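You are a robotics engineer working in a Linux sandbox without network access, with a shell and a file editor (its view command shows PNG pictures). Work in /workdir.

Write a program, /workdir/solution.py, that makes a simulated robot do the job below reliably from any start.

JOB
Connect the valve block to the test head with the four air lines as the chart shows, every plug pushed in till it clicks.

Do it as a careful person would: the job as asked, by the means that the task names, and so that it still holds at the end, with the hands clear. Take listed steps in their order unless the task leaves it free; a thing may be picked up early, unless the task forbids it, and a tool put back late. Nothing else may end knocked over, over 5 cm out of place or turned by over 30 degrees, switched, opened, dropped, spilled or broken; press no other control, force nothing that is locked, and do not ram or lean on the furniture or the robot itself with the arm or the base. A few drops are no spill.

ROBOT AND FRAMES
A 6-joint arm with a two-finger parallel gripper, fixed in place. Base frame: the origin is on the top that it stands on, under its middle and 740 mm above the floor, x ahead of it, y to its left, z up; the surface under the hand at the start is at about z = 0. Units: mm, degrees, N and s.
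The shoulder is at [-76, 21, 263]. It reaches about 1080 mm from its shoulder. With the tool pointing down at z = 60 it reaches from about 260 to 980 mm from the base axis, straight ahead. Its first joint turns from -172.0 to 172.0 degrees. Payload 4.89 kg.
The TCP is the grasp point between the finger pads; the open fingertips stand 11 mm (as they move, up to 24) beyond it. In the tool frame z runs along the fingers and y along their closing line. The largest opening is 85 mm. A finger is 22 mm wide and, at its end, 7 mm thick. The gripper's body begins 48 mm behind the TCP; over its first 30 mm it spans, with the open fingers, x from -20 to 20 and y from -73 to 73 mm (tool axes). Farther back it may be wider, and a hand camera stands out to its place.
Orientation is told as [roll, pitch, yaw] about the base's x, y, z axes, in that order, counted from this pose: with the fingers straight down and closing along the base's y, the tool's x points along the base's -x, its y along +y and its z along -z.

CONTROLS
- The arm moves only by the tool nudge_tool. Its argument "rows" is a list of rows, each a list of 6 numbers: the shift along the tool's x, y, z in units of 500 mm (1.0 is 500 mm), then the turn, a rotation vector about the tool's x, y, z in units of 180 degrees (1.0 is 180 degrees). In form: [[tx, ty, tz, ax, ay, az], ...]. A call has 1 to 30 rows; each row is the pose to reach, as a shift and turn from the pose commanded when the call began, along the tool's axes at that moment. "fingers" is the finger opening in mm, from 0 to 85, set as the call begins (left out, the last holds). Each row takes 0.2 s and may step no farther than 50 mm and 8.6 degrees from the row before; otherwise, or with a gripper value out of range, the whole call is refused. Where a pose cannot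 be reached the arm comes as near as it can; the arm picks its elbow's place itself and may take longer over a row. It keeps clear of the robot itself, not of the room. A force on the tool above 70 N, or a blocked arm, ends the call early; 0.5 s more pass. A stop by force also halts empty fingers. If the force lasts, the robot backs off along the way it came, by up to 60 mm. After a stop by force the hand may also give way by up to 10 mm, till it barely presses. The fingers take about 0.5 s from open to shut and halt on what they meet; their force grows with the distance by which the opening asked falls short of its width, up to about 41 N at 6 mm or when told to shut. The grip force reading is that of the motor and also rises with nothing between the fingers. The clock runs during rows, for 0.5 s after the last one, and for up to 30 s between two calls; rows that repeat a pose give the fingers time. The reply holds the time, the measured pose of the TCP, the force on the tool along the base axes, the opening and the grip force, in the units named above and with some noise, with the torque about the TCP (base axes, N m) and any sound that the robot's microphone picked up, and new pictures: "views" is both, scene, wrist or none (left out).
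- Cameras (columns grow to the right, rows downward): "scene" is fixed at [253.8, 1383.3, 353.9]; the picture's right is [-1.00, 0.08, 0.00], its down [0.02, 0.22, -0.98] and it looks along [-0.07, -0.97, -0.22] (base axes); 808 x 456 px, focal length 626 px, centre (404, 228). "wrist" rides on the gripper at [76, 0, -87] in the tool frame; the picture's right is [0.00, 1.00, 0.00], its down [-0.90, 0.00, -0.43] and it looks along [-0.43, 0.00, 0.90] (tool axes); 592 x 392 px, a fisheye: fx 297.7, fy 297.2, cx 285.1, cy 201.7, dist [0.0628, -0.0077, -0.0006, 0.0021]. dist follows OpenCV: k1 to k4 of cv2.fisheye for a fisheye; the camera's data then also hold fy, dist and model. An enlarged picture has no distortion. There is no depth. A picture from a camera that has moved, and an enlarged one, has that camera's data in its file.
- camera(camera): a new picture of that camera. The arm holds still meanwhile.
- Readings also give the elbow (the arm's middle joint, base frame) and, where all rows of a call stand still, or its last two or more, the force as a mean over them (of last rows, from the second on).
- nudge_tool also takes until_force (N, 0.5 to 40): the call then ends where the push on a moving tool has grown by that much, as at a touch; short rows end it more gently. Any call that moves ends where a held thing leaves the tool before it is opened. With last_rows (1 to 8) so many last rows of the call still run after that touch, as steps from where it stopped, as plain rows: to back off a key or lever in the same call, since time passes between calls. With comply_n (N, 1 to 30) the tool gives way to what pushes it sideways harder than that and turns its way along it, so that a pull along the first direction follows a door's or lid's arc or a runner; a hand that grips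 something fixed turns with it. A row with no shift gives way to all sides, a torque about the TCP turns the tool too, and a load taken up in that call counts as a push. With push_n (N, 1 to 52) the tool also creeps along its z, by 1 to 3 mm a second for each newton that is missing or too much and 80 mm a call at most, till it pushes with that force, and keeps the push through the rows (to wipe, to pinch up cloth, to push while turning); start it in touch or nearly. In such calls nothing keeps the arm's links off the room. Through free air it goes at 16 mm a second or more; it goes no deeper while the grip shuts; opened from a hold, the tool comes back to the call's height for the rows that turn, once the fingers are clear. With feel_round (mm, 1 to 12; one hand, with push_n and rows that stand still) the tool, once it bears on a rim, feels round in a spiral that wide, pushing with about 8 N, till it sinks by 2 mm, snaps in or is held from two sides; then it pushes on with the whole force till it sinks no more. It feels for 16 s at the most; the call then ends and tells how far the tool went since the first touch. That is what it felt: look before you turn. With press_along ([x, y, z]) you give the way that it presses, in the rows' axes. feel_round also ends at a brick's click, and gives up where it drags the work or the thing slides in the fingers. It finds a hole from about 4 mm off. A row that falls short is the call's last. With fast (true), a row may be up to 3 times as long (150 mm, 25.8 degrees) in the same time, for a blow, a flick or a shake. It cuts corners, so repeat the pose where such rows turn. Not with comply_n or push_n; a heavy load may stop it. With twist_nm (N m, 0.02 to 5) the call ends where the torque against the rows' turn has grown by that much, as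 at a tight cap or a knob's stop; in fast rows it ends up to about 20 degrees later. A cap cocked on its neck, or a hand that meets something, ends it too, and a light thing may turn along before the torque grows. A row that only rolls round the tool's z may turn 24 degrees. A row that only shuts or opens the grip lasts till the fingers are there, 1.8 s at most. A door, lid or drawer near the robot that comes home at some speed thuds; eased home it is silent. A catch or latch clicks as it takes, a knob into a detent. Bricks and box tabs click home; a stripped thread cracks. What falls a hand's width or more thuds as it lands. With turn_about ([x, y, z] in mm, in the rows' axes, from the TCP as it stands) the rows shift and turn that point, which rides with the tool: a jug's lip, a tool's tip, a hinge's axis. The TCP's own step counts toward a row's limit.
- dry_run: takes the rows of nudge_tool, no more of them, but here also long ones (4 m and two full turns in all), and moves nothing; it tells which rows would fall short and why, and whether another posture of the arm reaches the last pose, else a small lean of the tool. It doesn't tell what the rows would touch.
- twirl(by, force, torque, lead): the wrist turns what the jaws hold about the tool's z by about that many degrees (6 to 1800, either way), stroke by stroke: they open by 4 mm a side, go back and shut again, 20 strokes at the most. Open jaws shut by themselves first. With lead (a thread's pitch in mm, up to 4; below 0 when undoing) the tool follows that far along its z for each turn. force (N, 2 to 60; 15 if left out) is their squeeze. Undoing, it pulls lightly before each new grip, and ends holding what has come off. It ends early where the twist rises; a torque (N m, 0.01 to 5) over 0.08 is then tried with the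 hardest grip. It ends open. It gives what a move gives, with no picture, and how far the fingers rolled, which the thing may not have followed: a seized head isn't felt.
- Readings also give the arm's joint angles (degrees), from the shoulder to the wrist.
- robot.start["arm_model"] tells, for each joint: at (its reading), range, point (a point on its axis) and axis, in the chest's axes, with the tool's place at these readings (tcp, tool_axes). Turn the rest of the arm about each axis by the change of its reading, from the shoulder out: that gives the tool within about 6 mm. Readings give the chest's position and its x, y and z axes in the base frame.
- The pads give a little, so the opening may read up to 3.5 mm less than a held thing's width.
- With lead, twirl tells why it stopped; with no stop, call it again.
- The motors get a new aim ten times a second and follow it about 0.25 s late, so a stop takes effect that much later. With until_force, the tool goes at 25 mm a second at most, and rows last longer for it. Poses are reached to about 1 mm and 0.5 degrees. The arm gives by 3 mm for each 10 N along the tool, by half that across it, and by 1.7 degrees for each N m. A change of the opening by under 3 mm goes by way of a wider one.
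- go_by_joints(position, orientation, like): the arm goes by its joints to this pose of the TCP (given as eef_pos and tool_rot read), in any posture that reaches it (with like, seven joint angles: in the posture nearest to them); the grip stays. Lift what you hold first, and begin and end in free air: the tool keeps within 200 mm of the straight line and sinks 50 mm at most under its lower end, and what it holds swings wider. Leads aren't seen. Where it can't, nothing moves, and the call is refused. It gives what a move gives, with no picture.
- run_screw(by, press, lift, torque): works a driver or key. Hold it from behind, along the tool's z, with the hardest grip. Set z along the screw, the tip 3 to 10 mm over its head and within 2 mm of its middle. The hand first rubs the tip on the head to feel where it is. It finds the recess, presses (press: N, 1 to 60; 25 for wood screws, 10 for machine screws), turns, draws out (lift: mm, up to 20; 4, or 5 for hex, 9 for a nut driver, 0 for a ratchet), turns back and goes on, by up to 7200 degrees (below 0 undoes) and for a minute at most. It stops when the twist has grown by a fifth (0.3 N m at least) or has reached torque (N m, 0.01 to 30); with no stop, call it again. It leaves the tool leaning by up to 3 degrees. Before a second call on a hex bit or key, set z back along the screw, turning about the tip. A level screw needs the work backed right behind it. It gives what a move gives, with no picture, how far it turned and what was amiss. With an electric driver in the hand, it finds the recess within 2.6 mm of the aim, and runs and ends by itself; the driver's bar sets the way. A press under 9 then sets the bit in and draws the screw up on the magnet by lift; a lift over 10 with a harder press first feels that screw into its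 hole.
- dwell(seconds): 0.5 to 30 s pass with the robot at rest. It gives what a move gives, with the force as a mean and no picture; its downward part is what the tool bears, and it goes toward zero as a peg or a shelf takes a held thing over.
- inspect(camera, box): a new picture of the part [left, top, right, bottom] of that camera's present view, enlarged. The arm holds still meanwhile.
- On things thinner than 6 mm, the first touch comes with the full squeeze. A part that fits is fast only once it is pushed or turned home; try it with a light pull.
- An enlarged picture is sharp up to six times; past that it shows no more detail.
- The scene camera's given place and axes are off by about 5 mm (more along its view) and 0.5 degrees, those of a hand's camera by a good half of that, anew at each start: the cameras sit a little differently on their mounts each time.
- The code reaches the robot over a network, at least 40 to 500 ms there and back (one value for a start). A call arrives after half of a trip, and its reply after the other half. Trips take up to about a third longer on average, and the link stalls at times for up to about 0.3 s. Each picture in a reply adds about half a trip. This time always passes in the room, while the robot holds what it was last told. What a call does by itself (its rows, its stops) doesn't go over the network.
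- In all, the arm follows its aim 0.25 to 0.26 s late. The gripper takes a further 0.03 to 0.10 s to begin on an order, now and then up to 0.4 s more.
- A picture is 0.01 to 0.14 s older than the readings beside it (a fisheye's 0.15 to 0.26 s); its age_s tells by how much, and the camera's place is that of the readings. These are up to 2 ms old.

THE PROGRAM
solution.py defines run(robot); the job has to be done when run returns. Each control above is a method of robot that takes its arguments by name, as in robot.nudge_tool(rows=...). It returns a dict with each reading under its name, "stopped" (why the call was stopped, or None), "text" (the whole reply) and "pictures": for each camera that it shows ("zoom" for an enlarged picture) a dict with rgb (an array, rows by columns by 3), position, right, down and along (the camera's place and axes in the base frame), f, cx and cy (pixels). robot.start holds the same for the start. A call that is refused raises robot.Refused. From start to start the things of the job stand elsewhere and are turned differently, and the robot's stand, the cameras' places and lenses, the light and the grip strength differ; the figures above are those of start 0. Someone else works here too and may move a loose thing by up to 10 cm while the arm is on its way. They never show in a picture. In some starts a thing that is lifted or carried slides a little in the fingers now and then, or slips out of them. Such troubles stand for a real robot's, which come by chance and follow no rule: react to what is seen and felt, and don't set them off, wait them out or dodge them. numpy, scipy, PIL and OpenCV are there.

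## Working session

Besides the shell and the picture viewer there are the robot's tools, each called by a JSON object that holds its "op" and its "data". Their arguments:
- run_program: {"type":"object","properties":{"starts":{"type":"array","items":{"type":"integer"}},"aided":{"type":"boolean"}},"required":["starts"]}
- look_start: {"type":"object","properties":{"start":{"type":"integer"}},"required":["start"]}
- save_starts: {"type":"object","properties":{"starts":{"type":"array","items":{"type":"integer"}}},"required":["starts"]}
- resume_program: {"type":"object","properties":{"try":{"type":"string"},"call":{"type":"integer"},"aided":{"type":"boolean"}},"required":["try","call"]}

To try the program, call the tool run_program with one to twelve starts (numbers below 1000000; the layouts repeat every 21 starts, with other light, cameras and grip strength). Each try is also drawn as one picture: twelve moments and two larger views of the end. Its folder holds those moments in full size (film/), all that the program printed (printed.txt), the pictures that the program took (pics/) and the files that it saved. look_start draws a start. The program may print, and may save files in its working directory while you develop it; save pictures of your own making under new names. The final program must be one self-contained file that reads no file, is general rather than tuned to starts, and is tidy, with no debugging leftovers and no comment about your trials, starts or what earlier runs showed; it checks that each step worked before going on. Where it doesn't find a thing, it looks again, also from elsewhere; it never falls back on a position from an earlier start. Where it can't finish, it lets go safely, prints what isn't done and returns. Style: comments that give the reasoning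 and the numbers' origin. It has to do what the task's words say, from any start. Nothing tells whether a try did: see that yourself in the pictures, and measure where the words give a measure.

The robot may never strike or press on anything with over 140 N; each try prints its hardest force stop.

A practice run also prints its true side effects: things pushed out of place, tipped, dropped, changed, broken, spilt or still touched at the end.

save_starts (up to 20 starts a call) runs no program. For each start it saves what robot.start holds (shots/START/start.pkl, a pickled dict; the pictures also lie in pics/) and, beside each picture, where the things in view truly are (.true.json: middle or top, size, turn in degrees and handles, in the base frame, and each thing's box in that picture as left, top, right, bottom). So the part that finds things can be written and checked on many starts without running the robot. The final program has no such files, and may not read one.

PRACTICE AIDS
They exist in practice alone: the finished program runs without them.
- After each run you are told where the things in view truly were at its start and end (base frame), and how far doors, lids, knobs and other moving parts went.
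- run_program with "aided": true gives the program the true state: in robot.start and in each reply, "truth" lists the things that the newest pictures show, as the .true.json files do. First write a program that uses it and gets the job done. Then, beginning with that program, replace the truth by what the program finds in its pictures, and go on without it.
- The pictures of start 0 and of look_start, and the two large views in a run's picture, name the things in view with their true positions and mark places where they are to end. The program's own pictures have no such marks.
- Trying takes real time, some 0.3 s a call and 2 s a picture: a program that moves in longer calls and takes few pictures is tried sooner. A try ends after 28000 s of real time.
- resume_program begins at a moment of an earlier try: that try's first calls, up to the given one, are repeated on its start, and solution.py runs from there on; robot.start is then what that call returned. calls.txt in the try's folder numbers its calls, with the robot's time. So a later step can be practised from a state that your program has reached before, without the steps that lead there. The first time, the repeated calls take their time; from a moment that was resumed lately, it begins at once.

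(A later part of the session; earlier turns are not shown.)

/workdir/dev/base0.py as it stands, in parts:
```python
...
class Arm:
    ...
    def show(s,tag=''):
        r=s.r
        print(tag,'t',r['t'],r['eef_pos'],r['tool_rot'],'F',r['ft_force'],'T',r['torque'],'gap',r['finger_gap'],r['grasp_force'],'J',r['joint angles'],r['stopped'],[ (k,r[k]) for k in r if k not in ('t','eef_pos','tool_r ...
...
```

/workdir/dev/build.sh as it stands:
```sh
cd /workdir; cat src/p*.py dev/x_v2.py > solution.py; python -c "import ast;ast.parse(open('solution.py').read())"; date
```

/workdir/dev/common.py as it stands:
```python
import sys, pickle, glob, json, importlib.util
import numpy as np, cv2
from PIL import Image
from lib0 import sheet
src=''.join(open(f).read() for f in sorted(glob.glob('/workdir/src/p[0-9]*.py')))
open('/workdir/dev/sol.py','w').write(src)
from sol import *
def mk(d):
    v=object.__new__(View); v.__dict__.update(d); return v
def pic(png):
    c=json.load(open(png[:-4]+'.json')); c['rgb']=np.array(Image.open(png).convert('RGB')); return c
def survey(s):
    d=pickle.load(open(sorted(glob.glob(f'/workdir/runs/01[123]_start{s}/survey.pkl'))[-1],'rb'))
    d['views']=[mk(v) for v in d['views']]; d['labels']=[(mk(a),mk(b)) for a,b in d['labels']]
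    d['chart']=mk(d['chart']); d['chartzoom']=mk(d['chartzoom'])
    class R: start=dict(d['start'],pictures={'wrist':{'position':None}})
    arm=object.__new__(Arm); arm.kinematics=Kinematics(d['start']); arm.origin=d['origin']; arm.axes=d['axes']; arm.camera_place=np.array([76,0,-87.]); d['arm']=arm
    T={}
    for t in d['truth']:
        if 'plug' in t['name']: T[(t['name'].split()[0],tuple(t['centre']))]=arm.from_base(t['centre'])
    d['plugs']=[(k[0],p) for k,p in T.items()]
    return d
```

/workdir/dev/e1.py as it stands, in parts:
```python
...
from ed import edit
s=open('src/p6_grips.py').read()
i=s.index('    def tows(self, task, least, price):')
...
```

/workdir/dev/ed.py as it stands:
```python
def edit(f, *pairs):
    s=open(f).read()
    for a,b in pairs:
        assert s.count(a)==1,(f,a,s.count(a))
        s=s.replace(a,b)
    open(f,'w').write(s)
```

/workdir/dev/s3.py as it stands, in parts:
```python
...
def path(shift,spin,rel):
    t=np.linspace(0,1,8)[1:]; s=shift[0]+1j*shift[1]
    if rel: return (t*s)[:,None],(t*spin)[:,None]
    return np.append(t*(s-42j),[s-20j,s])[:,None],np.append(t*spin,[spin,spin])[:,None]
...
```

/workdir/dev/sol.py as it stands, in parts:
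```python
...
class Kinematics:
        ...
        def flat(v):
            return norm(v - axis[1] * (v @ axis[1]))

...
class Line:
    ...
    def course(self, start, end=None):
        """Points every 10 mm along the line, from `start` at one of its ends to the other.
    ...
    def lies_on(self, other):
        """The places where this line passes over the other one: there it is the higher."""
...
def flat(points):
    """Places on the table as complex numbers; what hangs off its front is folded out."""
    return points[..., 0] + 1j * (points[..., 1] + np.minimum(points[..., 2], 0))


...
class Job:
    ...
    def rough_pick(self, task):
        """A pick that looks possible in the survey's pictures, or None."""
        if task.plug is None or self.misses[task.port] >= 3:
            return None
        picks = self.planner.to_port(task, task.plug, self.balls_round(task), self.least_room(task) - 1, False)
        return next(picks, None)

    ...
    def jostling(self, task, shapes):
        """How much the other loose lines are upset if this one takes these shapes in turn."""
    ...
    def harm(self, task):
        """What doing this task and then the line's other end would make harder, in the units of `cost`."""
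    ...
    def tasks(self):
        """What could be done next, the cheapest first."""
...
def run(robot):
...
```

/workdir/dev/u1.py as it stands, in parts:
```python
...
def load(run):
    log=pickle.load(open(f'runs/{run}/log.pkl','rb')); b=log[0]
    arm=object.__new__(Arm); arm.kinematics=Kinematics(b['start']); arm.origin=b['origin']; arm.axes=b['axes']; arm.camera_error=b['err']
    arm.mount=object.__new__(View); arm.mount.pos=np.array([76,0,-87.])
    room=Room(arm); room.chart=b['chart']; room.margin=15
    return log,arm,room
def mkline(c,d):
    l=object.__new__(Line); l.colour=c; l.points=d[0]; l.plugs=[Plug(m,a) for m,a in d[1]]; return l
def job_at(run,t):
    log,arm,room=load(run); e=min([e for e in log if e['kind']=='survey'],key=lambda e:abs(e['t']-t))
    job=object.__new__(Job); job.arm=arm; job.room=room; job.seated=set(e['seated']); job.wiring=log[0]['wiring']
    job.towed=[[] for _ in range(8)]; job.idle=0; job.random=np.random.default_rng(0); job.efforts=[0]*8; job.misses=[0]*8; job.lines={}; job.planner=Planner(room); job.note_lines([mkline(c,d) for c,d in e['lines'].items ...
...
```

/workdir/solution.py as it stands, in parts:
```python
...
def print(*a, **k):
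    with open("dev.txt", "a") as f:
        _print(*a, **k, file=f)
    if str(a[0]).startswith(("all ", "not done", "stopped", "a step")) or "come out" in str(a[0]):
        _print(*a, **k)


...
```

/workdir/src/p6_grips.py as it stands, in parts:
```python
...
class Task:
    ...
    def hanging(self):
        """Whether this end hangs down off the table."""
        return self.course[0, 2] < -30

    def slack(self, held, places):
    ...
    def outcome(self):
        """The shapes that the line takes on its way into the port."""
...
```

View /workdir/dev/a.png

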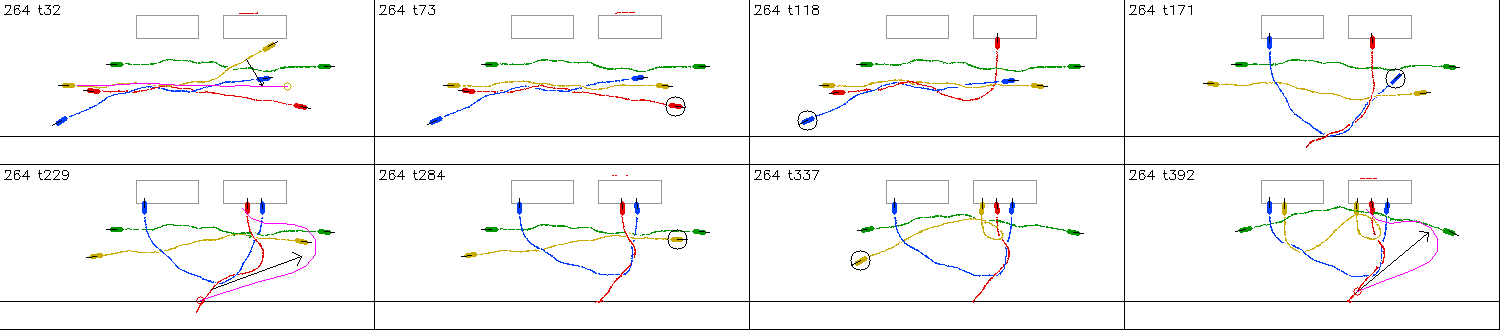

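{"op": "run_program", "data": {"starts": [411,432,453,409,430,408,429,405,416,407,402,418]}}

```text
start 411: the program ran to its end; ended at 604 s after 332 calls; force stops 0; side effects: none; picture: runs/057_start411/film.png
truly, at the start (base frame, mm): blue air line middle [533.0, 379.0, 7.0]; blue air plug middle [795.0, 454.0, 7.0], turned 115.0 degrees; blue air plug middle [261.0, 342.0, 7.0], turned -84.0 degrees; yellow air line middle [502.0, 342.0, 5.0]; yellow air plug middle [776.0, 361.0, 7.0], turned -93.0 degrees; yellow air plug middle [246.0, 257.0, 7.0], turned 133.0 degrees; green air line middle [376.0, 307.0, 4.0]; green air plug middle [652.0, 304.0, 7.0], turned 80.0 degrees; green air plug middle [99.0, 311.0, 7.0], turned 87.0 degrees; red air line middle [436.0, 382.0, 7.0]; red air plug middle [711.0, 374.0, 7.0], turned -93.0 degrees; red air plug middle [162.0, 416.0, 7.0], turned 81.0 degrees
truly, at the end (base frame, mm): blue air line middle [406.0, 362.0, 25.0]; blue air plug middle [575.0, 246.0, 40.0], turned 0.0 degrees; blue air plug middle [265.0, 246.0, 40.0], turned 1.0 degrees; yellow air line middle [408.0, 379.0, 26.0]; yellow air plug middle [535.0, 246.0, 40.0], turned 180.0 degrees; yellow air plug middle [345.0, 246.0, 41.0], turned 175.0 degrees; green air line middle [367.0, 376.0, 21.0]; green air plug middle [495.0, 246.0, 40.0], turned 177.0 degrees; green air plug middle [225.0, 246.0, 40.0], turned 175.0 degrees; red air line middle [372.0, 354.0, 31.0]; red air plug middle [455.0, 247.0, 39.0], turned -178.0 degrees; red air plug middle [305.0, 246.0, 39.0], turned 14.0 degrees
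all four lines are connected as the chart shows

start 432: the program ran to its end; ended at 563 s after 273 calls; force stops 0; side effects: none; picture: runs/057_start432/film.png
truly, at the start (base frame, mm): blue air line middle [533.0, 379.0, 7.0]; blue air plug middle [795.0, 454.0, 7.0], turned 115.0 degrees; blue air plug middle [261.0, 342.0, 7.0], turned -84.0 degrees; yellow air line middle [502.0, 342.0, 5.0]; yellow air plug middle [776.0, 361.0, 7.0], turned -93.0 degrees; yellow air plug middle [246.0, 257.0, 7.0], turned 133.0 degrees; green air line middle [376.0, 307.0, 4.0]; green air plug middle [652.0, 304.0, 7.0], turned 80.0 degrees; green air plug middle [99.0, 311.0, 7.0], turned 87.0 degrees; red air line middle [436.0, 382.0, 7.0]; red air plug middle [711.0, 374.0, 7.0], turned -93.0 degrees; red air plug middle [162.0, 416.0, 7.0], turned 81.0 degrees
truly, at the end (base frame, mm): blue air line middle [406.0, 368.0, 22.0]; blue air plug middle [575.0, 246.0, 40.0], turned 2.0 degrees; blue air plug middle [265.0, 246.0, 40.0], turned 8.0 degrees; yellow air line middle [409.0, 379.0, 23.0]; yellow air plug middle [535.0, 246.0, 40.0], turned 179.0 degrees; yellow air plug middle [345.0, 246.0, 40.0], turned -3.0 degrees; green air line middle [366.0, 377.0, 20.0]; green air plug middle [495.0, 246.0, 40.0], turned 178.0 degrees; green air plug middle [225.0, 246.0, 40.0], turned -3.0 degrees; red air line middle [399.0, 387.0, 30.0]; red air plug middle [455.0, 246.0, 40.0], turned 179.0 degrees; red air plug middle [305.0, 246.0, 40.0], turned 174.0 degrees
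all four lines are connected as the chart shows

start 453: the program ran to its end; ended at 755 s after 375 calls; force stops 0; side effects: none; picture: runs/057_start453/film.png
truly, at the start (base frame, mm): blue air line middle [533.0, 379.0, 7.0]; blue air plug middle [795.0, 454.0, 7.0], turned 115.0 degrees; blue air plug middle [261.0, 342.0, 7.0], turned -84.0 degrees; yellow air line middle [502.0, 342.0, 5.0]; yellow air plug middle [776.0, 361.0, 7.0], turned -93.0 degrees; yellow air plug middle [246.0, 257.0, 7.0], turned 133.0 degrees; green air line middle [376.0, 307.0, 4.0]; green air plug middle [652.0, 304.0, 7.0], turned 80.0 degrees; green air plug middle [99.0, 311.0, 7.0], turned 87.0 degrees; red air line middle [436.0, 382.0, 7.0]; red air plug middle [711.0, 374.0, 7.0], turned -93.0 degrees; red air plug middle [162.0, 416.0, 7.0], turned 81.0 degrees
truly, at the end (base frame, mm): blue air line middle [397.0, 362.0, 24.0]; blue air plug middle [574.0, 246.0, 40.0], turned -3.0 degrees; blue air plug middle [265.0, 246.0, 40.0], turned -179.0 degrees; yellow air line middle [415.0, 382.0, 30.0]; yellow air plug middle [535.0, 246.0, 40.0], turned 128.0 degrees; yellow air plug middle [345.0, 246.0, 40.0], turned 178.0 degrees; green air line middle [367.0, 374.0, 20.0]; green air plug middle [495.0, 246.0, 40.0], turned 179.0 degrees; green air plug middle [225.0, 246.0, 40.0], turned 166.0 degrees; red air line middle [365.0, 376.0, 22.0]; red air plug middle [455.0, 246.0, 40.0], turned -4.0 degrees; red air plug middle [305.0, 247.0, 40.0], turned 175.0 degrees
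all four lines are connected as the chart shows

start 409: the program ran to its end; ended at 751 s after 376 calls; force stops 0; side effects: al red line a on the floor; al red line b on the floor; picture: runs/057_start409/film.png
truly, at the start (base frame, mm): blue air line middle [389.0, -511.0, 4.0]; blue air plug middle [387.0, -787.0, 7.0], turned -4.0 degrees; blue air plug middle [392.0, -234.0, 7.0], turned -2.0 degrees; yellow air line middle [462.0, -411.0, 4.0]; yellow air plug middle [485.0, -686.0, 7.0], turned 3.0 degrees; yellow air plug middle [417.0, -140.0, 7.0], turned 13.0 degrees; green air line middle [356.0, -492.0, 4.0]; green air plug middle [351.0, -768.0, 7.0], turned -10.0 degrees; green air plug middle [362.0, -215.0, 7.0], turned -5.0 degrees; red air line middle [459.0, -464.0, 5.0]; red air plug middle [421.0, -734.0, 7.0], turned 179.0 degrees; red air plug middle [564.0, -213.0, -8.0], turned 40.0 degrees
truly, at the end (base frame, mm): blue air line middle [419.0, -514.0, 19.0]; blue air plug middle [295.0, -675.0, 40.0], turned 98.0 degrees; blue air plug middle [295.0, -365.0, 40.0], turned 61.0 degrees; yellow air line middle [424.0, -505.0, 22.0]; yellow air plug middle [295.0, -635.0, 40.0], turned -105.0 degrees; yellow air plug middle [295.0, -445.0, 40.0], turned -87.0 degrees; green air line middle [427.0, -462.0, 20.0]; green air plug middle [296.0, -595.0, 40.0], turned 89.0 degrees; green air plug middle [295.0, -325.0, 40.0], turned -92.0 degrees
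stopped: no plug is left that can be seen and gripped
not done: the red line isn't in valve port 4
not done: the red line isn't in the head's second port

start 430: the program ran to its end; ended at 910 s after 423 calls; force stops 0; side effects: al red line a on the floor; al red line b on the floor; picture: runs/057_start430/film.png
truly, at the start (base frame, mm): blue air line middle [390.0, -511.0, 4.0]; blue air plug middle [387.0, -787.0, 7.0], turned -4.0 degrees; blue air plug middle [393.0, -234.0, 7.0], turned -2.0 degrees; yellow air line middle [463.0, -412.0, 4.0]; yellow air plug middle [485.0, -687.0, 7.0], turned 3.0 degrees; yellow air plug middle [418.0, -141.0, 7.0], turned 13.0 degrees; green air line middle [357.0, -492.0, 4.0]; green air plug middle [352.0, -768.0, 7.0], turned -10.0 degrees; green air plug middle [363.0, -216.0, 7.0], turned -5.0 degrees; red air line middle [459.0, -465.0, 5.0]; red air plug middle [422.0, -734.0, 7.0], turned 179.0 degrees; red air plug middle [565.0, -214.0, -8.0], turned 39.0 degrees
truly, at the end (base frame, mm): blue air line middle [420.0, -513.0, 18.0]; blue air plug middle [297.0, -675.0, 40.0], turned -101.0 degrees; blue air plug middle [296.0, -365.0, 40.0], turned -63.0 degrees; yellow air line middle [427.0, -504.0, 23.0]; yellow air plug middle [296.0, -635.0, 40.0], turned -127.0 degrees; yellow air plug middle [296.0, -445.0, 40.0], turned -85.0 degrees; green air line middle [426.0, -464.0, 20.0]; green air plug middle [296.0, -595.0, 40.0], turned 103.0 degrees; green air plug middle [296.0, -325.0, 40.0], turned 90.0 degrees; red air line middle [629.0, -559.0, -733.0]; red air plug middle [628.0, -407.0, -733.0], turned 121.0 degrees
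stopped: no plug is left that can be seen and gripped
not done: the red line isn't in valve port 4
not done: the red line isn't in the head's second port

start 408: the program ran to its end; ended at 496 s after 281 calls; force stops 0; side effects: none; picture: runs/057_start408/film.png
truly, at the start (base frame, mm): blue air line middle [411.0, 219.0, 10.0]; blue air plug middle [683.0, 191.0, 7.0], turned 75.0 degrees; blue air plug middle [138.0, 197.0, 8.0], turned -110.0 degrees; yellow air line middle [520.0, 389.0, 4.0]; yellow air plug middle [797.0, 382.0, 7.0], turned -84.0 degrees; yellow air plug middle [244.0, 397.0, 7.0], turned 87.0 degrees; green air line middle [364.0, 221.0, 8.0]; green air plug middle [638.0, 228.0, 8.0], turned -170.0 degrees; green air plug middle [94.0, 179.0, 7.0], turned 97.0 degrees; red air line middle [488.0, 242.0, 4.0]; red air plug middle [764.0, 261.0, 7.0], turned 92.0 degrees; red air plug middle [212.0, 225.0, 7.0], turned -68.0 degrees
truly, at the end (base frame, mm): blue air line middle [410.0, 319.0, 21.0]; blue air plug middle [575.0, 196.0, 40.0], turned -169.0 degrees; blue air plug middle [265.0, 196.0, 40.0], turned 3.0 degrees; yellow air line middle [413.0, 329.0, 20.0]; yellow air plug middle [535.0, 196.0, 40.0], turned -32.0 degrees; yellow air plug middle [345.0, 196.0, 40.0], turned 2.0 degrees; green air line middle [376.0, 325.0, 23.0]; green air plug middle [495.0, 196.0, 39.0], turned -177.0 degrees; green air plug middle [225.0, 196.0, 40.0], turned 178.0 degrees; red air line middle [397.0, 334.0, 23.0]; red air plug middle [455.0, 197.0, 40.0], turned 174.0 degrees; red air plug middle [305.0, 196.0, 40.0], turned -175.0 degrees
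all four lines are connected as the chart shows

start 429: the program ran to its end; ended at 529 s after 282 calls; force stops 0; side effects: none; picture: runs/057_start429/film.png
truly, at the start (base frame, mm): blue air line middle [411.0, 219.0, 10.0]; blue air plug middle [683.0, 191.0, 7.0], turned 75.0 degrees; blue air plug middle [138.0, 197.0, 8.0], turned -110.0 degrees; yellow air line middle [520.0, 389.0, 4.0]; yellow air plug middle [797.0, 382.0, 7.0], turned -84.0 degrees; yellow air plug middle [244.0, 397.0, 7.0], turned 87.0 degrees; green air line middle [364.0, 221.0, 8.0]; green air plug middle [638.0, 228.0, 8.0], turned -170.0 degrees; green air plug middle [94.0, 179.0, 7.0], turned 97.0 degrees; red air line middle [488.0, 242.0, 4.0]; red air plug middle [764.0, 261.0, 7.0], turned 92.0 degrees; red air plug middle [212.0, 225.0, 7.0], turned -68.0 degrees
truly, at the end (base frame, mm): blue air line middle [411.0, 319.0, 20.0]; blue air plug middle [575.0, 196.0, 39.0], turned -75.0 degrees; blue air plug middle [265.0, 196.0, 40.0], turned 7.0 degrees; yellow air line middle [412.0, 329.0, 20.0]; yellow air plug middle [535.0, 196.0, 40.0], turned -82.0 degrees; yellow air plug middle [345.0, 196.0, 40.0], turned 4.0 degrees; green air line middle [375.0, 324.0, 24.0]; green air plug middle [495.0, 196.0, 40.0], turned 180.0 degrees; green air plug middle [225.0, 196.0, 40.0], turned 179.0 degrees; red air line middle [396.0, 334.0, 23.0]; red air plug middle [455.0, 196.0, 40.0], turned 175.0 degrees; red air plug middle [305.0, 196.0, 40.0], turned -179.0 degrees
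all four lines are connected as the chart shows

start 405: the program ran to its end; ended at 898 s after 384 calls; force stops 0; side effects: none; picture: runs/057_start405/film.png
truly, at the start (base frame, mm): blue air line middle [353.0, -385.0, 36.0]; blue air plug middle [198.0, -572.0, 96.0], turned -66.0 degrees; blue air plug middle [402.0, -125.0, 7.0], turned 174.0 degrees; yellow air line middle [496.0, -506.0, 4.0]; yellow air plug middle [511.0, -782.0, 7.0], turned -169.0 degrees; yellow air plug middle [481.0, -230.0, 7.0], turned 1.0 degrees; green air line middle [320.0, -395.0, 4.0]; green air plug middle [350.0, -670.0, 7.0], turned -4.0 degrees; green air plug middle [291.0, -120.0, 7.0], turned 2.0 degrees; red air line middle [376.0, -513.0, 4.0]; red air plug middle [424.0, -785.0, 7.0], turned 4.0 degrees; red air plug middle [329.0, -241.0, 7.0], turned -168.0 degrees; air line chart middle [83.0, -814.0, 133.0], turned 118.0 degrees
truly, at the end (base frame, mm): blue air line middle [419.0, -420.0, 22.0]; blue air plug middle [296.0, -575.0, 40.0], turned 89.0 degrees; blue air plug middle [296.0, -265.0, 39.0], turned -102.0 degrees; yellow air line middle [429.0, -410.0, 24.0]; yellow air plug middle [296.0, -535.0, 40.0], turned 135.0 degrees; yellow air plug middle [297.0, -345.0, 40.0], turned -82.0 degrees; green air line middle [427.0, -367.0, 20.0]; green air plug middle [297.0, -495.0, 40.0], turned 138.0 degrees; green air plug middle [296.0, -225.0, 40.0], turned 90.0 degrees; red air line middle [436.0, -384.0, 23.0]; red air plug middle [297.0, -455.0, 40.0], turned 81.0 degrees; red air plug middle [296.0, -305.0, 39.0], turned 101.0 degrees
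all four lines are connected as the chart shows

start 416: the program ran to its end; ended at 574 s after 304 calls; force stops 0; side effects: none; picture: runs/057_start416/film.png
truly, at the start (base frame, mm): blue air line middle [520.0, 344.0, 4.0]; blue air plug middle [795.0, 338.0, 7.0], turned 93.0 degrees; blue air plug middle [246.0, 337.0, 7.0], turned 96.0 degrees; yellow air line middle [676.0, 357.0, 27.0]; yellow air plug middle [925.0, 444.0, 7.0], turned -86.0 degrees; yellow air plug middle [496.0, 176.0, 74.0], turned -162.0 degrees; green air line middle [515.0, 282.0, 4.0]; green air plug middle [791.0, 271.0, 7.0], turned 80.0 degrees; green air plug middle [239.0, 293.0, 7.0], turned 84.0 degrees; red air line middle [468.0, 307.0, 35.0]; red air plug middle [370.0, 243.0, 13.0], turned 130.0 degrees; red air plug middle [300.0, 403.0, 8.0], turned -110.0 degrees
truly, at the end (base frame, mm): blue air line middle [507.0, 367.0, 19.0]; blue air plug middle [674.0, 246.0, 40.0], turned -8.0 degrees; blue air plug middle [365.0, 246.0, 40.0], turned -177.0 degrees; yellow air line middle [507.0, 377.0, 24.0]; yellow air plug middle [635.0, 246.0, 40.0], turned -3.0 degrees; yellow air plug middle [445.0, 246.0, 40.0], turned 0.0 degrees; green air line middle [461.0, 376.0, 19.0]; green air plug middle [595.0, 246.0, 40.0], turned 0.0 degrees; green air plug middle [325.0, 247.0, 40.0], turned -176.0 degrees; red air line middle [480.0, 386.0, 23.0]; red air plug middle [555.0, 246.0, 40.0], turned 2.0 degrees; red air plug middle [405.0, 246.0, 40.0], turned 0.0 degrees
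all four lines are connected as the chart shows

start 407: the program ran to its end; ended at 508 s after 268 calls; force stops 0; side effects: none; picture: runs/057_start407/film.png
truly, at the start (base frame, mm): blue air line middle [515.0, 290.0, 4.0]; blue air plug middle [790.0, 290.0, 7.0], turned 87.0 degrees; blue air plug middle [250.0, 237.0, 7.0], turned 108.0 degrees; yellow air line middle [417.0, 233.0, 8.0]; yellow air plug middle [691.0, 196.0, 7.0], turned 90.0 degrees; yellow air plug middle [151.0, 308.0, 7.0], turned -112.0 degrees; green air line middle [623.0, 249.0, 4.0]; green air plug middle [898.0, 259.0, 7.0], turned 89.0 degrees; green air plug middle [351.0, 210.0, 7.0], turned 101.0 degrees; red air line middle [679.0, 337.0, 4.0]; red air plug middle [955.0, 350.0, 7.0], turned 89.0 degrees; red air plug middle [403.0, 325.0, 7.0], turned -86.0 degrees
truly, at the end (base frame, mm): blue air line middle [553.0, 317.0, 19.0]; blue air plug middle [725.0, 196.0, 40.0], turned -177.0 degrees; blue air plug middle [415.0, 196.0, 40.0], turned 21.0 degrees; yellow air line middle [564.0, 324.0, 23.0]; yellow air plug middle [685.0, 196.0, 40.0], turned -1.0 degrees; yellow air plug middle [495.0, 197.0, 40.0], turned 4.0 degrees; green air line middle [511.0, 325.0, 21.0]; green air plug middle [645.0, 196.0, 40.0], turned -18.0 degrees; green air plug middle [375.0, 197.0, 40.0], turned 4.0 degrees; red air line middle [533.0, 337.0, 23.0]; red air plug middle [605.0, 196.0, 40.0], turned -160.0 degrees; red air plug middle [455.0, 196.0, 40.0], turned 1.0 degrees
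all four lines are connected as the chart shows

start 402: the program ran to its end; ended at 648 s after 350 calls; force stops 0; side effects: none; picture: runs/057_start402/film.png
truly, at the start (base frame, mm): blue air line middle [444.0, -397.0, 4.0]; blue air plug middle [676.0, -548.0, 7.0], turned -128.0 degrees; blue air plug middle [215.0, -242.0, 7.0], turned -117.0 degrees; yellow air line middle [370.0, -245.0, 4.0]; yellow air plug middle [565.0, -441.0, 7.0], turned -127.0 degrees; yellow air plug middle [174.0, -49.0, 7.0], turned 43.0 degrees; green air line middle [284.0, -422.0, 4.0]; green air plug middle [488.0, -608.0, 7.0], turned 39.0 degrees; green air plug middle [80.0, -235.0, 7.0], turned 44.0 degrees; red air line middle [376.0, -356.0, 5.0]; red air plug middle [567.0, -556.0, 7.0], turned 44.0 degrees; red air plug middle [196.0, -145.0, 7.0], turned -142.0 degrees
truly, at the end (base frame, mm): blue air line middle [377.0, -348.0, 21.0]; blue air plug middle [404.0, -551.0, 40.0], turned 137.0 degrees; blue air plug middle [185.0, -332.0, 40.0], turned 23.0 degrees; yellow air line middle [393.0, -346.0, 22.0]; yellow air plug middle [375.0, -523.0, 40.0], turned 137.0 degrees; yellow air plug middle [241.0, -388.0, 40.0], turned -44.0 degrees; green air line middle [355.0, -325.0, 21.0]; green air plug middle [347.0, -494.0, 40.0], turned -19.0 degrees; green air plug middle [157.0, -303.0, 39.0], turned 149.0 degrees; red air line middle [357.0, -305.0, 23.0]; red air plug middle [319.0, -466.0, 40.0], turned 136.0 degrees; red air plug middle [213.0, -359.0, 40.0], turned -44.0 degrees
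all four lines are connected as the chart shows

start 418: the program ran to its end; ended at 590 s after 308 calls; force stops 0; side effects: none; picture: runs/057_start418/film.png
truly, at the start (base frame, mm): blue air line middle [430.0, -481.0, 4.0]; blue air plug middle [456.0, -755.0, 7.0], turned 1.0 degrees; blue air plug middle [377.0, -211.0, 7.0], turned 16.0 degrees; yellow air line middle [332.0, -383.0, 31.0]; yellow air plug middle [209.0, -580.0, 129.0], turned -64.0 degrees; yellow air plug middle [356.0, -122.0, 7.0], turned -178.0 degrees; green air line middle [364.0, -469.0, 7.0]; green air plug middle [409.0, -742.0, 7.0], turned 8.0 degrees; green air plug middle [326.0, -195.0, 7.0], turned -175.0 degrees; red air line middle [453.0, -356.0, 4.0]; red air plug middle [508.0, -626.0, 7.0], turned 10.0 degrees; red air plug middle [392.0, -87.0, 7.0], turned 0.0 degrees; air line chart middle [93.0, -817.0, 133.0], turned 117.0 degrees
truly, at the end (base frame, mm): blue air line middle [421.0, -411.0, 19.0]; blue air plug middle [296.0, -575.0, 40.0], turned 90.0 degrees; blue air plug middle [297.0, -265.0, 40.0], turned -26.0 degrees; yellow air line middle [430.0, -413.0, 26.0]; yellow air plug middle [297.0, -535.0, 40.0], turned -90.0 degrees; yellow air plug middle [296.0, -345.0, 40.0], turned -89.0 degrees; green air line middle [424.0, -374.0, 20.0]; green air plug middle [297.0, -495.0, 40.0], turned 108.0 degrees; green air plug middle [296.0, -225.0, 40.0], turned 91.0 degrees; red air line middle [437.0, -379.0, 22.0]; red air plug middle [296.0, -455.0, 40.0], turned -107.0 degrees; red air plug middle [296.0, -305.0, 40.0], turned -88.0 degrees
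all four lines are connected as the chart shows
```

```bash
cd /workdir; for r in 057_start409 057_start430; do head -12 runs/$r/dev.txt | cut -c1-190; echo; done;  ls -d runs/*start* | awk -F start '{if ($2%21==10) print $0}' | tail -9; for r in $(ls -d runs/*start* | awk -F start '{if ($2%21==10) print $0}' | tail -7 | head -5); do echo $r; head -6 $r/dev.txt | tail -5 | cut -c1-150; done
```

```text
bench [ 284.8 -674.9    0. ] 90.06 [-1.5  -1.38 -1.71  0.23  0.03 -0.25] {'r': (3, 5), 'g': (2, 7), 'y': (1, 4), 'b': (0, 6)}
     by (459 -279 -8) w 14.0 shift (-14 79) 0 lift 100 60 score 36 True
the red line has been moved to free its plug
  t34 tow red 5 (459 -279 -8) seen -> True
     lean 18 room 12.0 slip [0.0, 0.0] [0.3 11.2 0.2 F-5] [0.3 11.3 0.1 F9] [0.3 11.7 0.2 F7] [0.2 11.6 0.1 F0] [1.0 9.5 1.2 F-0] [0.7 9.5 1.2 F0] [0.3 11.4 1.0 F17 snap]
the yellow plug has clicked into valve port 2
  t88 connect yellow 1 (-10 -200 7) -174 -> True
     lean -18 room 12.0 slip [0.0, -0.0] [-0.6 -1.8 -0.1 F0] [0.4 11.0 0.2 F-4] [0.3 11.6 -0.0 F9] [0.3 11.7 -0.1 F9] [0.3 11.7 -0.1 F0] [-1.5 10.6 -0.5 F-1] [-0.4 10.3 -0.3 F1] [-0.0 12.1 -
the yellow plug has clicked into the head's first port
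  t138 connect yellow 4 (509 -151 7) 9 -> True
     by (107 -255 3) w 7.0 shift (96 80) 90 lift 100 310 score 2 True
the red line has been moved to free its plug

bench [ 285.3 -674.8    0. ] 90.02 [-1.17 -0.06  0.44  0.37 -0.06  0.19] {'r': (3, 5), 'g': (2, 7), 'y': (1, 4), 'b': (0, 6)}
     by (460 -279 -8) w 14.0 shift (14 79) 0 lift 100 60 score 36 True
the red line has been moved to free its plug
  t35 tow red 5 (460 -279 -8) seen -> True
     lean 18 room 12.0 slip [0.0, -0.0] [-0.3 12.7 0.8 F0 snap]
the yellow plug has clicked into valve port 2
  t88 connect yellow 1 (-9 -200 7) -175 -> True
     lean -18 room 7.0 slip [0.0, 0.0] [-0.2 13.4 -0.3 F10 snap]
the yellow plug has clicked into the head's first port
  t129 connect yellow 4 (510 -154 7) 7 -> True
     by (24 -169 10) w 7.0 shift (63 108) 120 lift 100 450 score -1 True
the red line has been moved to free its plug

runs/028_start31
runs/030_start31
runs/031_start31
runs/032_start31
runs/033_start31
runs/043_start31
runs/050_start262
runs/057_start409
runs/057_start430
runs/031_start31
runs/032_start31
runs/033_start31
runs/043_start31
runs/050_start262
     by (460 -278 -7) w 14.0 shift (-14 79) 0 lift 100 score 36 True
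the red line has been moved to free its plug
  t34 tow red 5 (460 -278 -7) seen -> True
     lean 18 room 12.0 slip [0.0, 0.0] [-0.5 9.7 0.6 F-3] [-0.6 11.9 0.7 F11 snap]
the yellow plug has clicked into valve port 2head: cannot open 'runs/031_start31/dev.txt' for reading: No such file or directory
head: cannot open 'runs/032_start31/dev.txt' for reading: No such file or directory
head: cannot open 'runs/033_start31/dev.txt' for reading: No such file or directory
head: cannot open 'runs/043_start31/dev.txt' for reading: No such file or directory
```

```bash
cd /workdir; OMP_NUM_THREADS=1 python - <<'EOF'
import subprocess,cv2,numpy as np
out=[]
for r in ('057_start409','057_start430','050_start262'):
    subprocess.run(['python','dev/show.py',r]); out.append(cv2.imread('dev/a.png')[:330])
cv2.imwrite('dev/a.png',np.vstack(out))
EOF
grep -v "^     lean" runs/057_start409/dev.txt | sed -n 9,16p | cut -c1-170;  grep -v "^     lean" runs/057_start430/dev.txt | sed -n 9,16p | cut -c1-170; grep -v "^     lean" runs/050_start262/dev.txt | sed -n 5,20p | cut -c1-170
```

```text
     by (107 -255 3) w 7.0 shift (96 80) 90 lift 100 310 score 2 True
the red line has been moved to free its plug
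  t201 tow red 5 (182 -356 -231) unseen -> True
     t 254 heard thud, thud stop None F (0 0 0) at (342 -170 284) gap 85.2
the blue plug has clicked into valve port 1
  t280 connect blue 0 (-62 -91 7) 179 -> True
     by (412 -92 4) w 7.0 shift (-23 -39) 0 lift 35 22 score 36 True
the blue line has been moved to free its plug
     by (24 -169 10) w 7.0 shift (63 108) 120 lift 100 450 score -1 True
the red line has been moved to free its plug
  t186 tow red 5 (183 -344 -245) unseen -> True
     by (111 -220 7) w 14.0 shift (235 86) 60 lift 113 68 score 70 True
     t 298 heard None stop stopped in row 22: the force on the tool changed by as much  F (-5 2 -2) at (331 -128 107) gap 13.5
the red line has been moved to free its plug
  t262 tow red 3 (111 -220 7) seen -> True
the blue plug has clicked into valve port 1
the yellow plug has clicked into valve port 2
  t85 connect yellow 1 (-9 -200 7) -174 -> True
the yellow plug has clicked into the head's first port
  t128 connect yellow 4 (510 -151 8) 8 -> True
     by (13 -159 9) w 7.0 shift (-192 161) 60 lift 100 score -91 True
the red line has been moved to free its plug
  t181 tow red 3 (-107 -114 7) seen -> True
the red plug has clicked into the head's second port
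  t231 connect red 5 (107 -277 -2) -67 -> True
the red plug has clicked into valve port 4
  t276 connect red 3 (-176 4 12) 163 -> True
the blue plug has clicked into the head's third port
  t318 connect blue 6 (439 -108 7) -1 -> True
     at (-139 -22 96)     grip -> None 0 []
  t370 connect blue 0 (-131 -85 7) 159 -> None
     by (-131 -85 7) w 14.0 shift (23 -39) 0 lift 35 score 38 True
```

View /workdir/dev/a.png

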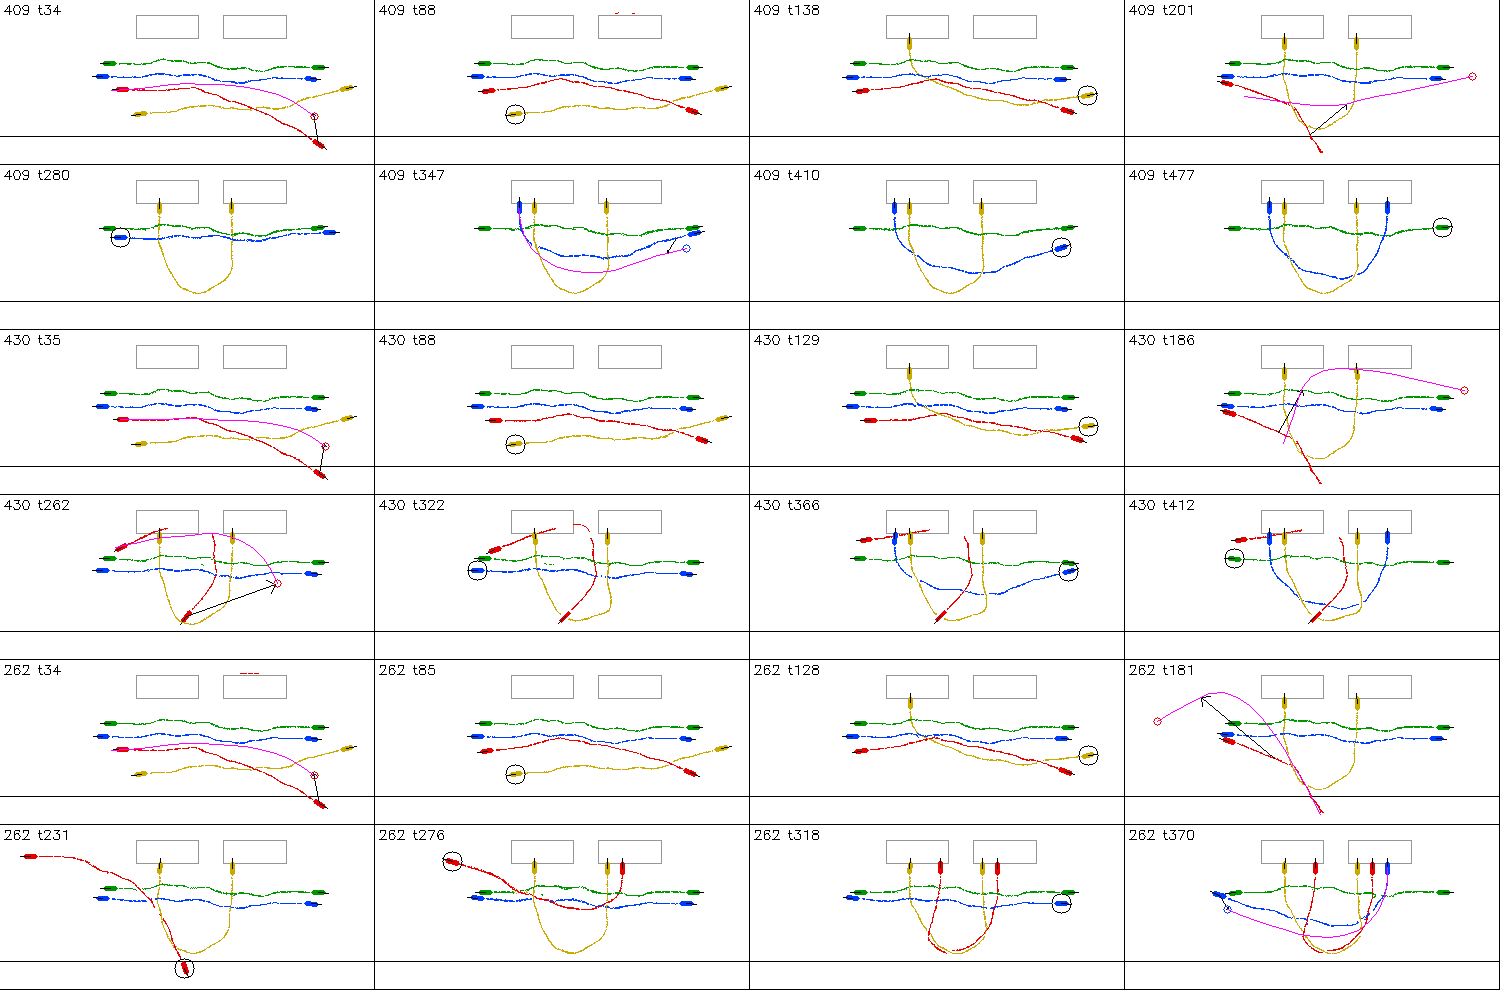

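```bash
cd /workdir; python - <<'EOF'
import sys; sys.path.insert(0,'dev')
from ed import edit
edit('src/p6_grips.py',
('''        """Whether this end hangs down off the table."""
        return self.course[0, 2] < -30
''','''        """Whether this end hangs down off the table while the other one holds the line."""
        return self.tied and self.course[0, 2] < -30
'''))
EOF
sh dev/build.sh; cat dev/u1.py; cat > dev/w20.py <<'EOF'
from u1 import *
import sys
np.set_printoptions(precision=0,suppress=True,linewidth=170)
for a in sys.argv[1:]:
    run,t=a.split(':'); job=job_at(run,float(t))
    print(a,[(l.colour[0],o.colour[0],np.array(l.lies_on(o))[:,:2].tolist()) for l in job.lines.values() for o in job.lines.values() if l is not o and l.lies_on(o)])
    job.tasks()
    for c,T in job.dev_costs:
        print('  ',T.line.colour,T.port,'cost',round(c),'harm',round(job.harm(T)),'jostle1',round(job.jostling(T,T.outcome())),'pick',job.rough_pick(T) is not None)
EOF
OMP_NUM_THREADS=1 python dev/w20.py 057_start409:88 057_start409:138 050_start262:85
```

```text
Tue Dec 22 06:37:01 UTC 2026
from common import *
def load(run):
    log=pickle.load(open(f'runs/{run}/log.pkl','rb')); b=log[0]
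    arm=object.__new__(Arm); arm.kinematics=Kinematics(b['start']); arm.origin=b['origin']; arm.axes=b['axes']; arm.camera_error=b['err']
    arm.mount=object.__new__(View); arm.mount.pos=np.array([76,0,-87.])
    room=Room(arm); room.chart=b['chart']; room.margin=15
    return log,arm,room
def mkline(c,d):
    l=object.__new__(Line); l.colour=c; l.points=d[0]; l.plugs=[Plug(m,a) for m,a in d[1]]; return l
def job_at(run,t):
    log,arm,room=load(run); e=min([e for e in log if e['kind']=='survey'],key=lambda e:abs(e['t']-t))
    job=object.__new__(Job); job.arm=arm; job.room=room; job.seated=set(e['seated']); job.wiring=log[0]['wiring']
    job.towed=[[] for _ in range(8)]; job.idle=0; job.random=np.random.default_rng(0); job.efforts=[0]*8; job.misses=[0]*8; job.lines={}; job.planner=Planner(room); job.note_lines([mkline(c,d) for c,d in e['lines'].items()]); return job
if __name__=='__main__':
    np.set_printoptions(precision=0,suppress=True,linewidth=170)
    job=job_at('025_start21',433); arm,room=job.arm,job.room
    print('shoulder',arm.from_base(arm.kinematics.shoulder), vars(arm.kinematics))
    T=job.tasks()[0]; th=T.line.piece(np.array([130,-136,4.])); print(th)
    for rev in (False,True):
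      for lean in (22,-22):
        p,R=holding(th,hold(rev,lean,3,HALF_PAD+8*np.sin(np.radians(lean)))); f=arm.solve(p,R)
        print(rev,lean,p,hand_angles(R),None if f is None else (f[0],f[1],room.distance(f[1])), room.clearance(p,R,15))
    job=job_at('025_start25',454); arm,room=job.arm,job.room
    print('shoulder',arm.from_base(arm.kinematics.shoulder))
    T=[t for t in job.tasks() if t.port==7][0]
    for pk in job.planner.to_port(T,T.plug,job.balls_round(T),-1):
        print(hand_angles(pk.grip[1]),pk.pose[0])
        for p,R in [pk.pose]+pk.path[:5]:
            q,pts=arm.solve(p,R); hp=p+hand_points(14)@R.T
            print('  ',p,hand_angles(R),q,round(room.clearance(p,R,14)),box_distance(hp,BLOCKS).min().round(),box_distance(arm.to_base(hp),STAND).min().round(),arm.to_base(pts[0]),arm.to_base(p+R@[76,0,-100]))
057_start409:88 [('r', 'y', [[399.29758996771693, -170.37082460167724]])]
   red 3 cost -1 harm 46 jostle1 13 pick True
   red 5 cost 59 harm 105 jostle1 5 pick True
   yellow 1 cost -3 harm 71 jostle1 31 pick True
   yellow 4 cost 314 harm 387 jostle1 57 pick True
   green 2 cost 453 harm 475 jostle1 82 pick True
   green 7 cost 447 harm 469 jostle1 11 pick True
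   blue 0 cost 228 harm 259 jostle1 31 pick True
   blue 6 cost 236 harm 267 jostle1 24 pick True
057_start409:138 [('r', 'y', [[381.56999495894013, -166.93717160619406]]), ('y', 'r', [[95.0374632233977, -109.99547585330711]]), ('y', 'g', [[42.88737700570729, -58.08463101019455]]), ('y', 'b', [[74.15373216126007, -100.12221380705863]])]
   red 3 cost 35 harm 80 jostle1 49 pick True
   red 5 cost 103 harm 149 jostle1 34 pick True
   yellow 4 cost 17 harm 103 jostle1 103 pick True
   green 2 cost 484 harm 506 jostle1 121 pick True
   green 7 cost 501 harm 523 jostle1 19 pick True
   blue 0 cost 253 harm 285 jostle1 54 pick True
   blue 6 cost 269 harm 300 jostle1 42 pick True
050_start262:85 [('r', 'y', [[396.5693173097499, -172.41337701293514]])]
   red 3 cost 13 harm 64 jostle1 12 pick True
   red 5 cost 57 harm 108 jostle1 2 pick True
   yellow 1 cost -2 harm 72 jostle1 33 pick True
   yellow 4 cost 306 harm 380 jostle1 58 pick True
   green 2 cost 447 harm 469 jostle1 93 pick True
   green 7 cost 450 harm 471 jostle1 12 pick True
   blue 0 cost 229 harm 260 jostle1 32 pick True
   blue 6 cost 233 harm 264 jostle1 22 pick True
```

```bash
cd /workdir; cat > dev/w21.py <<'EOF'
# what happens to other loose lines when a plug is connected
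from u1 import *
from multiprocessing import Pool
def one(f):
    run=f.split('/')[1]; log=pickle.load(open(f,'rb')); out=[]
    if not log or log[0]['kind']!='bench': return out
    W=log[0]['wiring']; S=[i for i,e in enumerate(log) if e['kind']=='survey']
    for a,b in zip(S,S[1:]):
        cs=[e for e in log[a:b] if e['kind']=='connect' and e.get('result')]
        if not cs or any(e['kind']=='tow' for e in log[a:b]): continue
        c=cs[0]; L0={k:mkline(k,d) for k,d in log[a]['lines'].items()}; L1={k:mkline(k,d) for k,d in log[b]['lines'].items()}
        me=L0[c['colour']]; tied=bool(set(W[me.colour])&log[a]['seated'])
        for k,o in L0.items():
            n=len(set(W[k])&log[a]['seated'])
            if o is me or n==2: continue
            fy=lambda l: np.percentile(flat(l.points).imag,1)
            y1=fy(L1[k]) if k in L1 else -999
            out.append((run,round(log[a]['t']),me.colour[0]+str(c['port']),tied,k[0],n,len(o.lies_on(me)),len(me.lies_on(o)),round(fy(o)),round(y1)))
    return out
F=[f for f in sorted(glob.glob('runs/04[0-9]*/log.pkl')+glob.glob('runs/05[0127]*/log.pkl'))]
with Pool(2) as p: R=sum(p.map(one,F),[])
import collections
G=collections.defaultdict(list)
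for r in R: G[(r[3],r[6]>0,r[7]>0)].append(r)
for k in sorted(G):
    g=G[k]; print('tied,other on me,me on other',k,len(g),'pushed>30:',sum(r[8]-r[9]>30 for r in g),'over edge:',sum(r[9]<-255<r[8] for r in g))
for r in R:
    if r[9]<-240<r[8] or (r[6]>0 and r[7]==0): print(r,'L',int(r[0].split('start')[1])%21)
EOF
OMP_NUM_THREADS=1 python dev/w21.py | cut -c1-130 | head -70
```

```text
tied,other on me,me on other (False, False, False) 277 pushed>30: 3 over edge: 0
tied,other on me,me on other (False, False, True) 88 pushed>30: 5 over edge: 0
tied,other on me,me on other (False, True, False) 47 pushed>30: 6 over edge: 4
tied,other on me,me on other (False, True, True) 50 pushed>30: 12 over edge: 3
tied,other on me,me on other (True, False, False) 5 pushed>30: 0 over edge: 0
tied,other on me,me on other (True, False, True) 359 pushed>30: 9 over edge: 0
tied,other on me,me on other (True, True, False) 12 pushed>30: 0 over edge: 0
tied,other on me,me on other (True, True, True) 60 pushed>30: 21 over edge: 4
('044_start105', 121, 'r5', False, 'g', 0, 1, 0, -126, -128) L 0
('044_start109', 38, 'r5', False, 'b', 0, 1, 0, -190, -190) L 4
('044_start113', 267, 'b6', False, 'g', 0, 1, 0, -143, -278) L 8
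('044_start113', 342, 'b0', True, 'g', 0, 1, 0, -274, -275) L 8
('044_start114', 32, 'y4', False, 'g', 0, 1, 0, -53, -53) L 9
('044_start117', 140, 'b0', False, 'r', 1, 2, 2, -170, -367) L 12
('044_start117', 200, 'b6', True, 'r', 1, 1, 0, -367, -326) L 12
('044_start124', 50, 'y1', False, 'g', 0, 2, 0, -125, -148) L 19
('044_start124', 143, 'r3', False, 'b', 0, 1, 0, -173, -172) L 19
('047_start210', 30, 'y4', False, 'g', 0, 1, 0, -127, -124) L 0
('047_start210', 121, 'r5', False, 'g', 0, 1, 0, -125, -126) L 0
('047_start210', 121, 'r5', False, 'b', 0, 1, 0, -142, -141) L 0
('047_start211', 40, 'y4', False, 'r', 0, 2, 0, -138, -135) L 1
('047_start211', 40, 'y4', False, 'g', 0, 2, 0, -163, -103) L 1
('047_start211', 903, 'g2', False, 'r', 1, 2, 0, -185, -294) L 1
('047_start213', 288, 'b6', False, 'r', 0, 1, 0, -145, -149) L 3
('047_start213', 328, 'b0', True, 'r', 0, 1, 0, -149, -152) L 3
('047_start218', 294, 'b6', False, 'y', 0, 1, 0, -173, -288) L 8
('047_start218', 294, 'b6', False, 'g', 0, 1, 0, -154, -252) L 8
('047_start218', 340, 'b0', True, 'y', 0, 1, 0, -288, -291) L 8
('047_start218', 340, 'b0', True, 'g', 0, 1, 0, -252, -254) L 8
('047_start219', 32, 'y4', False, 'g', 0, 1, 0, -53, -56) L 9
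('047_start239', 265, 'b0', False, 'g', 0, 1, 0, -143, -142) L 8
('047_start239', 301, 'b6', True, 'g', 0, 1, 1, -142, -284) L 8
('047_start240', 30, 'y4', False, 'g', 0, 1, 0, -53, -53) L 9
('047_start248', 138, 'r3', False, 'y', 0, 1, 0, -215, -216) L 17
('049_start252', 118, 'r5', False, 'g', 0, 1, 0, -125, -128) L 0
('049_start261', 43, 'y4', False, 'g', 0, 1, 0, -53, -54) L 9
('049_start273', 128, 'r5', False, 'g', 0, 1, 0, -126, -127) L 0
('049_start282', 36, 'y4', False, 'g', 0, 1, 0, -53, -53) L 9
('050_start262', 85, 'y1', False, 'r', 0, 1, 0, -197, -195) L 10
('050_start262', 128, 'y4', True, 'r', 0, 1, 1, -195, -391) L 10
('050_start269', 265, 'y4', False, 'r', 0, 1, 0, -210, -234) L 17
('050_start269', 360, 'y1', True, 'r', 1, 1, 0, -138, -137) L 17
('050_start271', 48, 'y1', False, 'g', 0, 1, 0, -125, -149) L 19
('050_start271', 306, 'r3', False, 'y', 1, 1, 0, -153, -208) L 19
('050_start282', 36, 'y4', False, 'g', 0, 1, 0, -53, -56) L 9
('050_start303', 33, 'y4', False, 'g', 0, 1, 0, -53, -51) L 9
('050_start324', 30, 'y4', False, 'g', 0, 1, 0, -54, -54) L 9
('050_start345', 30, 'y4', False, 'g', 0, 2, 0, -53, -52) L 9
('050_start366', 39, 'y4', False, 'g', 0, 1, 0, -54, -53) L 9
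('052_start256', 32, 'r5', False, 'b', 0, 1, 0, -191, -192) L 4
('052_start264', 118, 'b0', False, 'r', 1, 2, 1, -164, -333) L 12
('052_start264', 171, 'b6', True, 'r', 1, 2, 0, -333, -326) L 12
('052_start264', 284, 'y4', False, 'r', 1, 1, 0, -268, -264) L 12
('052_start264', 449, 'g7', False, 'r', 1, 1, 0, -281, -273) L 12
('052_start264', 504, 'g2', True, 'r', 1, 1, 0, -273, -273) L 12
('052_start268', 33, 'b6', False, 'r', 0, 1, 0, -224, -236) L 16
('052_start272', 188, 'g2', True, 'r', 0, 1, 0, -136, -149) L 20
('052_start387', 49, 'y4', False, 'g', 0, 1, 0, -54, -53) L 9
('057_start407', 238, 'b6', False, 'g', 0, 1, 0, -140, -259) L 8
('057_start407', 285, 'b0', True, 'g', 0, 1, 0, -259, -259) L 8
('057_start408', 31, 'y4', False, 'g', 0, 1, 0, -53, -52) L 9
('057_start409', 88, 'y1', False, 'r', 0, 1, 0, -193, -193) L 10
('057_start409', 138, 'y4', True, 'r', 0, 1, 1, -193, -391) L 10
('057_start416', 116, 'r3', False, 'y', 0, 1, 0, -215, -222) L 17
('057_start418', 52, 'y1', False, 'g', 0, 1, 0, -125, -149) L 19
('057_start429', 34, 'y4', False, 'g', 0, 1, 0, -55, -53) L 9
('057_start430', 88, 'y1', False, 'r', 0, 1, 0, -190, -189) L 10
('057_start430', 129, 'y4', True, 'r', 0, 1, 1, -189, -393) L 10
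('057_start430', 322, 'b0', False, 'r', 0, 1, 0, -224, -222) L 10
('057_start430', 366, 'b6', True, 'r', 0, 2, 0, -222, -223) L 10
```

```bash
cd /workdir; OMP_NUM_THREADS=1 python - <<'EOF'
import subprocess,cv2,numpy as np
out=[]
for r,n in (('057_start407',2),('047_start239',3)):
    subprocess.run(['python','dev/show.py',r]); out.append(cv2.imread('dev/a.png')[:165*n])
cv2.imwrite('dev/a.png',np.vstack(out))
EOF
OMP_NUM_THREADS=1 python dev/w20.py 057_start407:238 047_start239:265 044_start113:267 047_start218:294 | cut -c1-200
```

```text
057_start407:238 [('r', 'y', [[118.61899993947078, -91.38886763442846], [278.1643733180027, -99.35256709269481]]), ('r', 'g', [[118.79322757375331, -73.8474716232266], [278.59432928000473, -101.877027
   yellow 1 cost 289 harm 314 jostle1 152 pick True
   yellow 4 cost 266 harm 251 jostle1 106 pick False
   green 2 cost 79 harm 101 jostle1 52 pick True
   green 7 cost 91 harm 114 jostle1 13 pick True
   blue 0 cost 21 harm 54 jostle1 23 pick True
   blue 6 cost 18 harm 51 jostle1 48 pick True
047_start239:265 [('r', 'y', [[119.41232647509234, -74.31448687518532], [277.29014570362926, -98.1667602962085]]), ('r', 'g', [[119.56431255413744, -66.53337320015433], [277.8692340877876, -100.649177
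   yellow 1 cost 234 harm 257 jostle1 108 pick True
   yellow 4 cost 275 harm 258 jostle1 25 pick False
   green 2 cost 215 harm 238 jostle1 90 pick True
   green 7 cost 233 harm 256 jostle1 16 pick True
   blue 0 cost 3 harm 36 jostle1 25 pick True
   blue 6 cost 17 harm 49 jostle1 47 pick True
044_start113:267 [('r', 'y', [[118.54238113084594, -76.9603913472457], [275.66843891311134, -90.72354304357336]]), ('r', 'g', [[119.2822420940529, -59.068485427801654], [276.98800704705604, -97.811386
   yellow 1 cost 290 harm 312 jostle1 143 pick True
   yellow 4 cost 304 harm 286 jostle1 69 pick False
   green 2 cost 81 harm 102 jostle1 45 pick True
   green 7 cost 94 harm 116 jostle1 9 pick True
   blue 0 cost 24 harm 56 jostle1 24 pick True
   blue 6 cost 16 harm 49 jostle1 49 pick True
047_start218:294 [('r', 'y', [[120.71011123582636, -48.520609038711285], [282.810036432676, -113.44997351288792]]), ('r', 'g', [[120.43548657376095, -15.440621402013202], [271.2872939113021, -57.87813
   yellow 1 cost 60 harm 80 jostle1 59 pick True
   yellow 4 cost 133 harm 112 jostle1 35 pick False
   green 2 cost 130 harm 100 jostle1 46 pick False
   green 7 cost 162 harm 132 jostle1 29 pick False
   blue 0 cost 89 harm 122 jostle1 7 pick True
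   blue 6 cost 36 harm 69 jostle1 67 pick True
```

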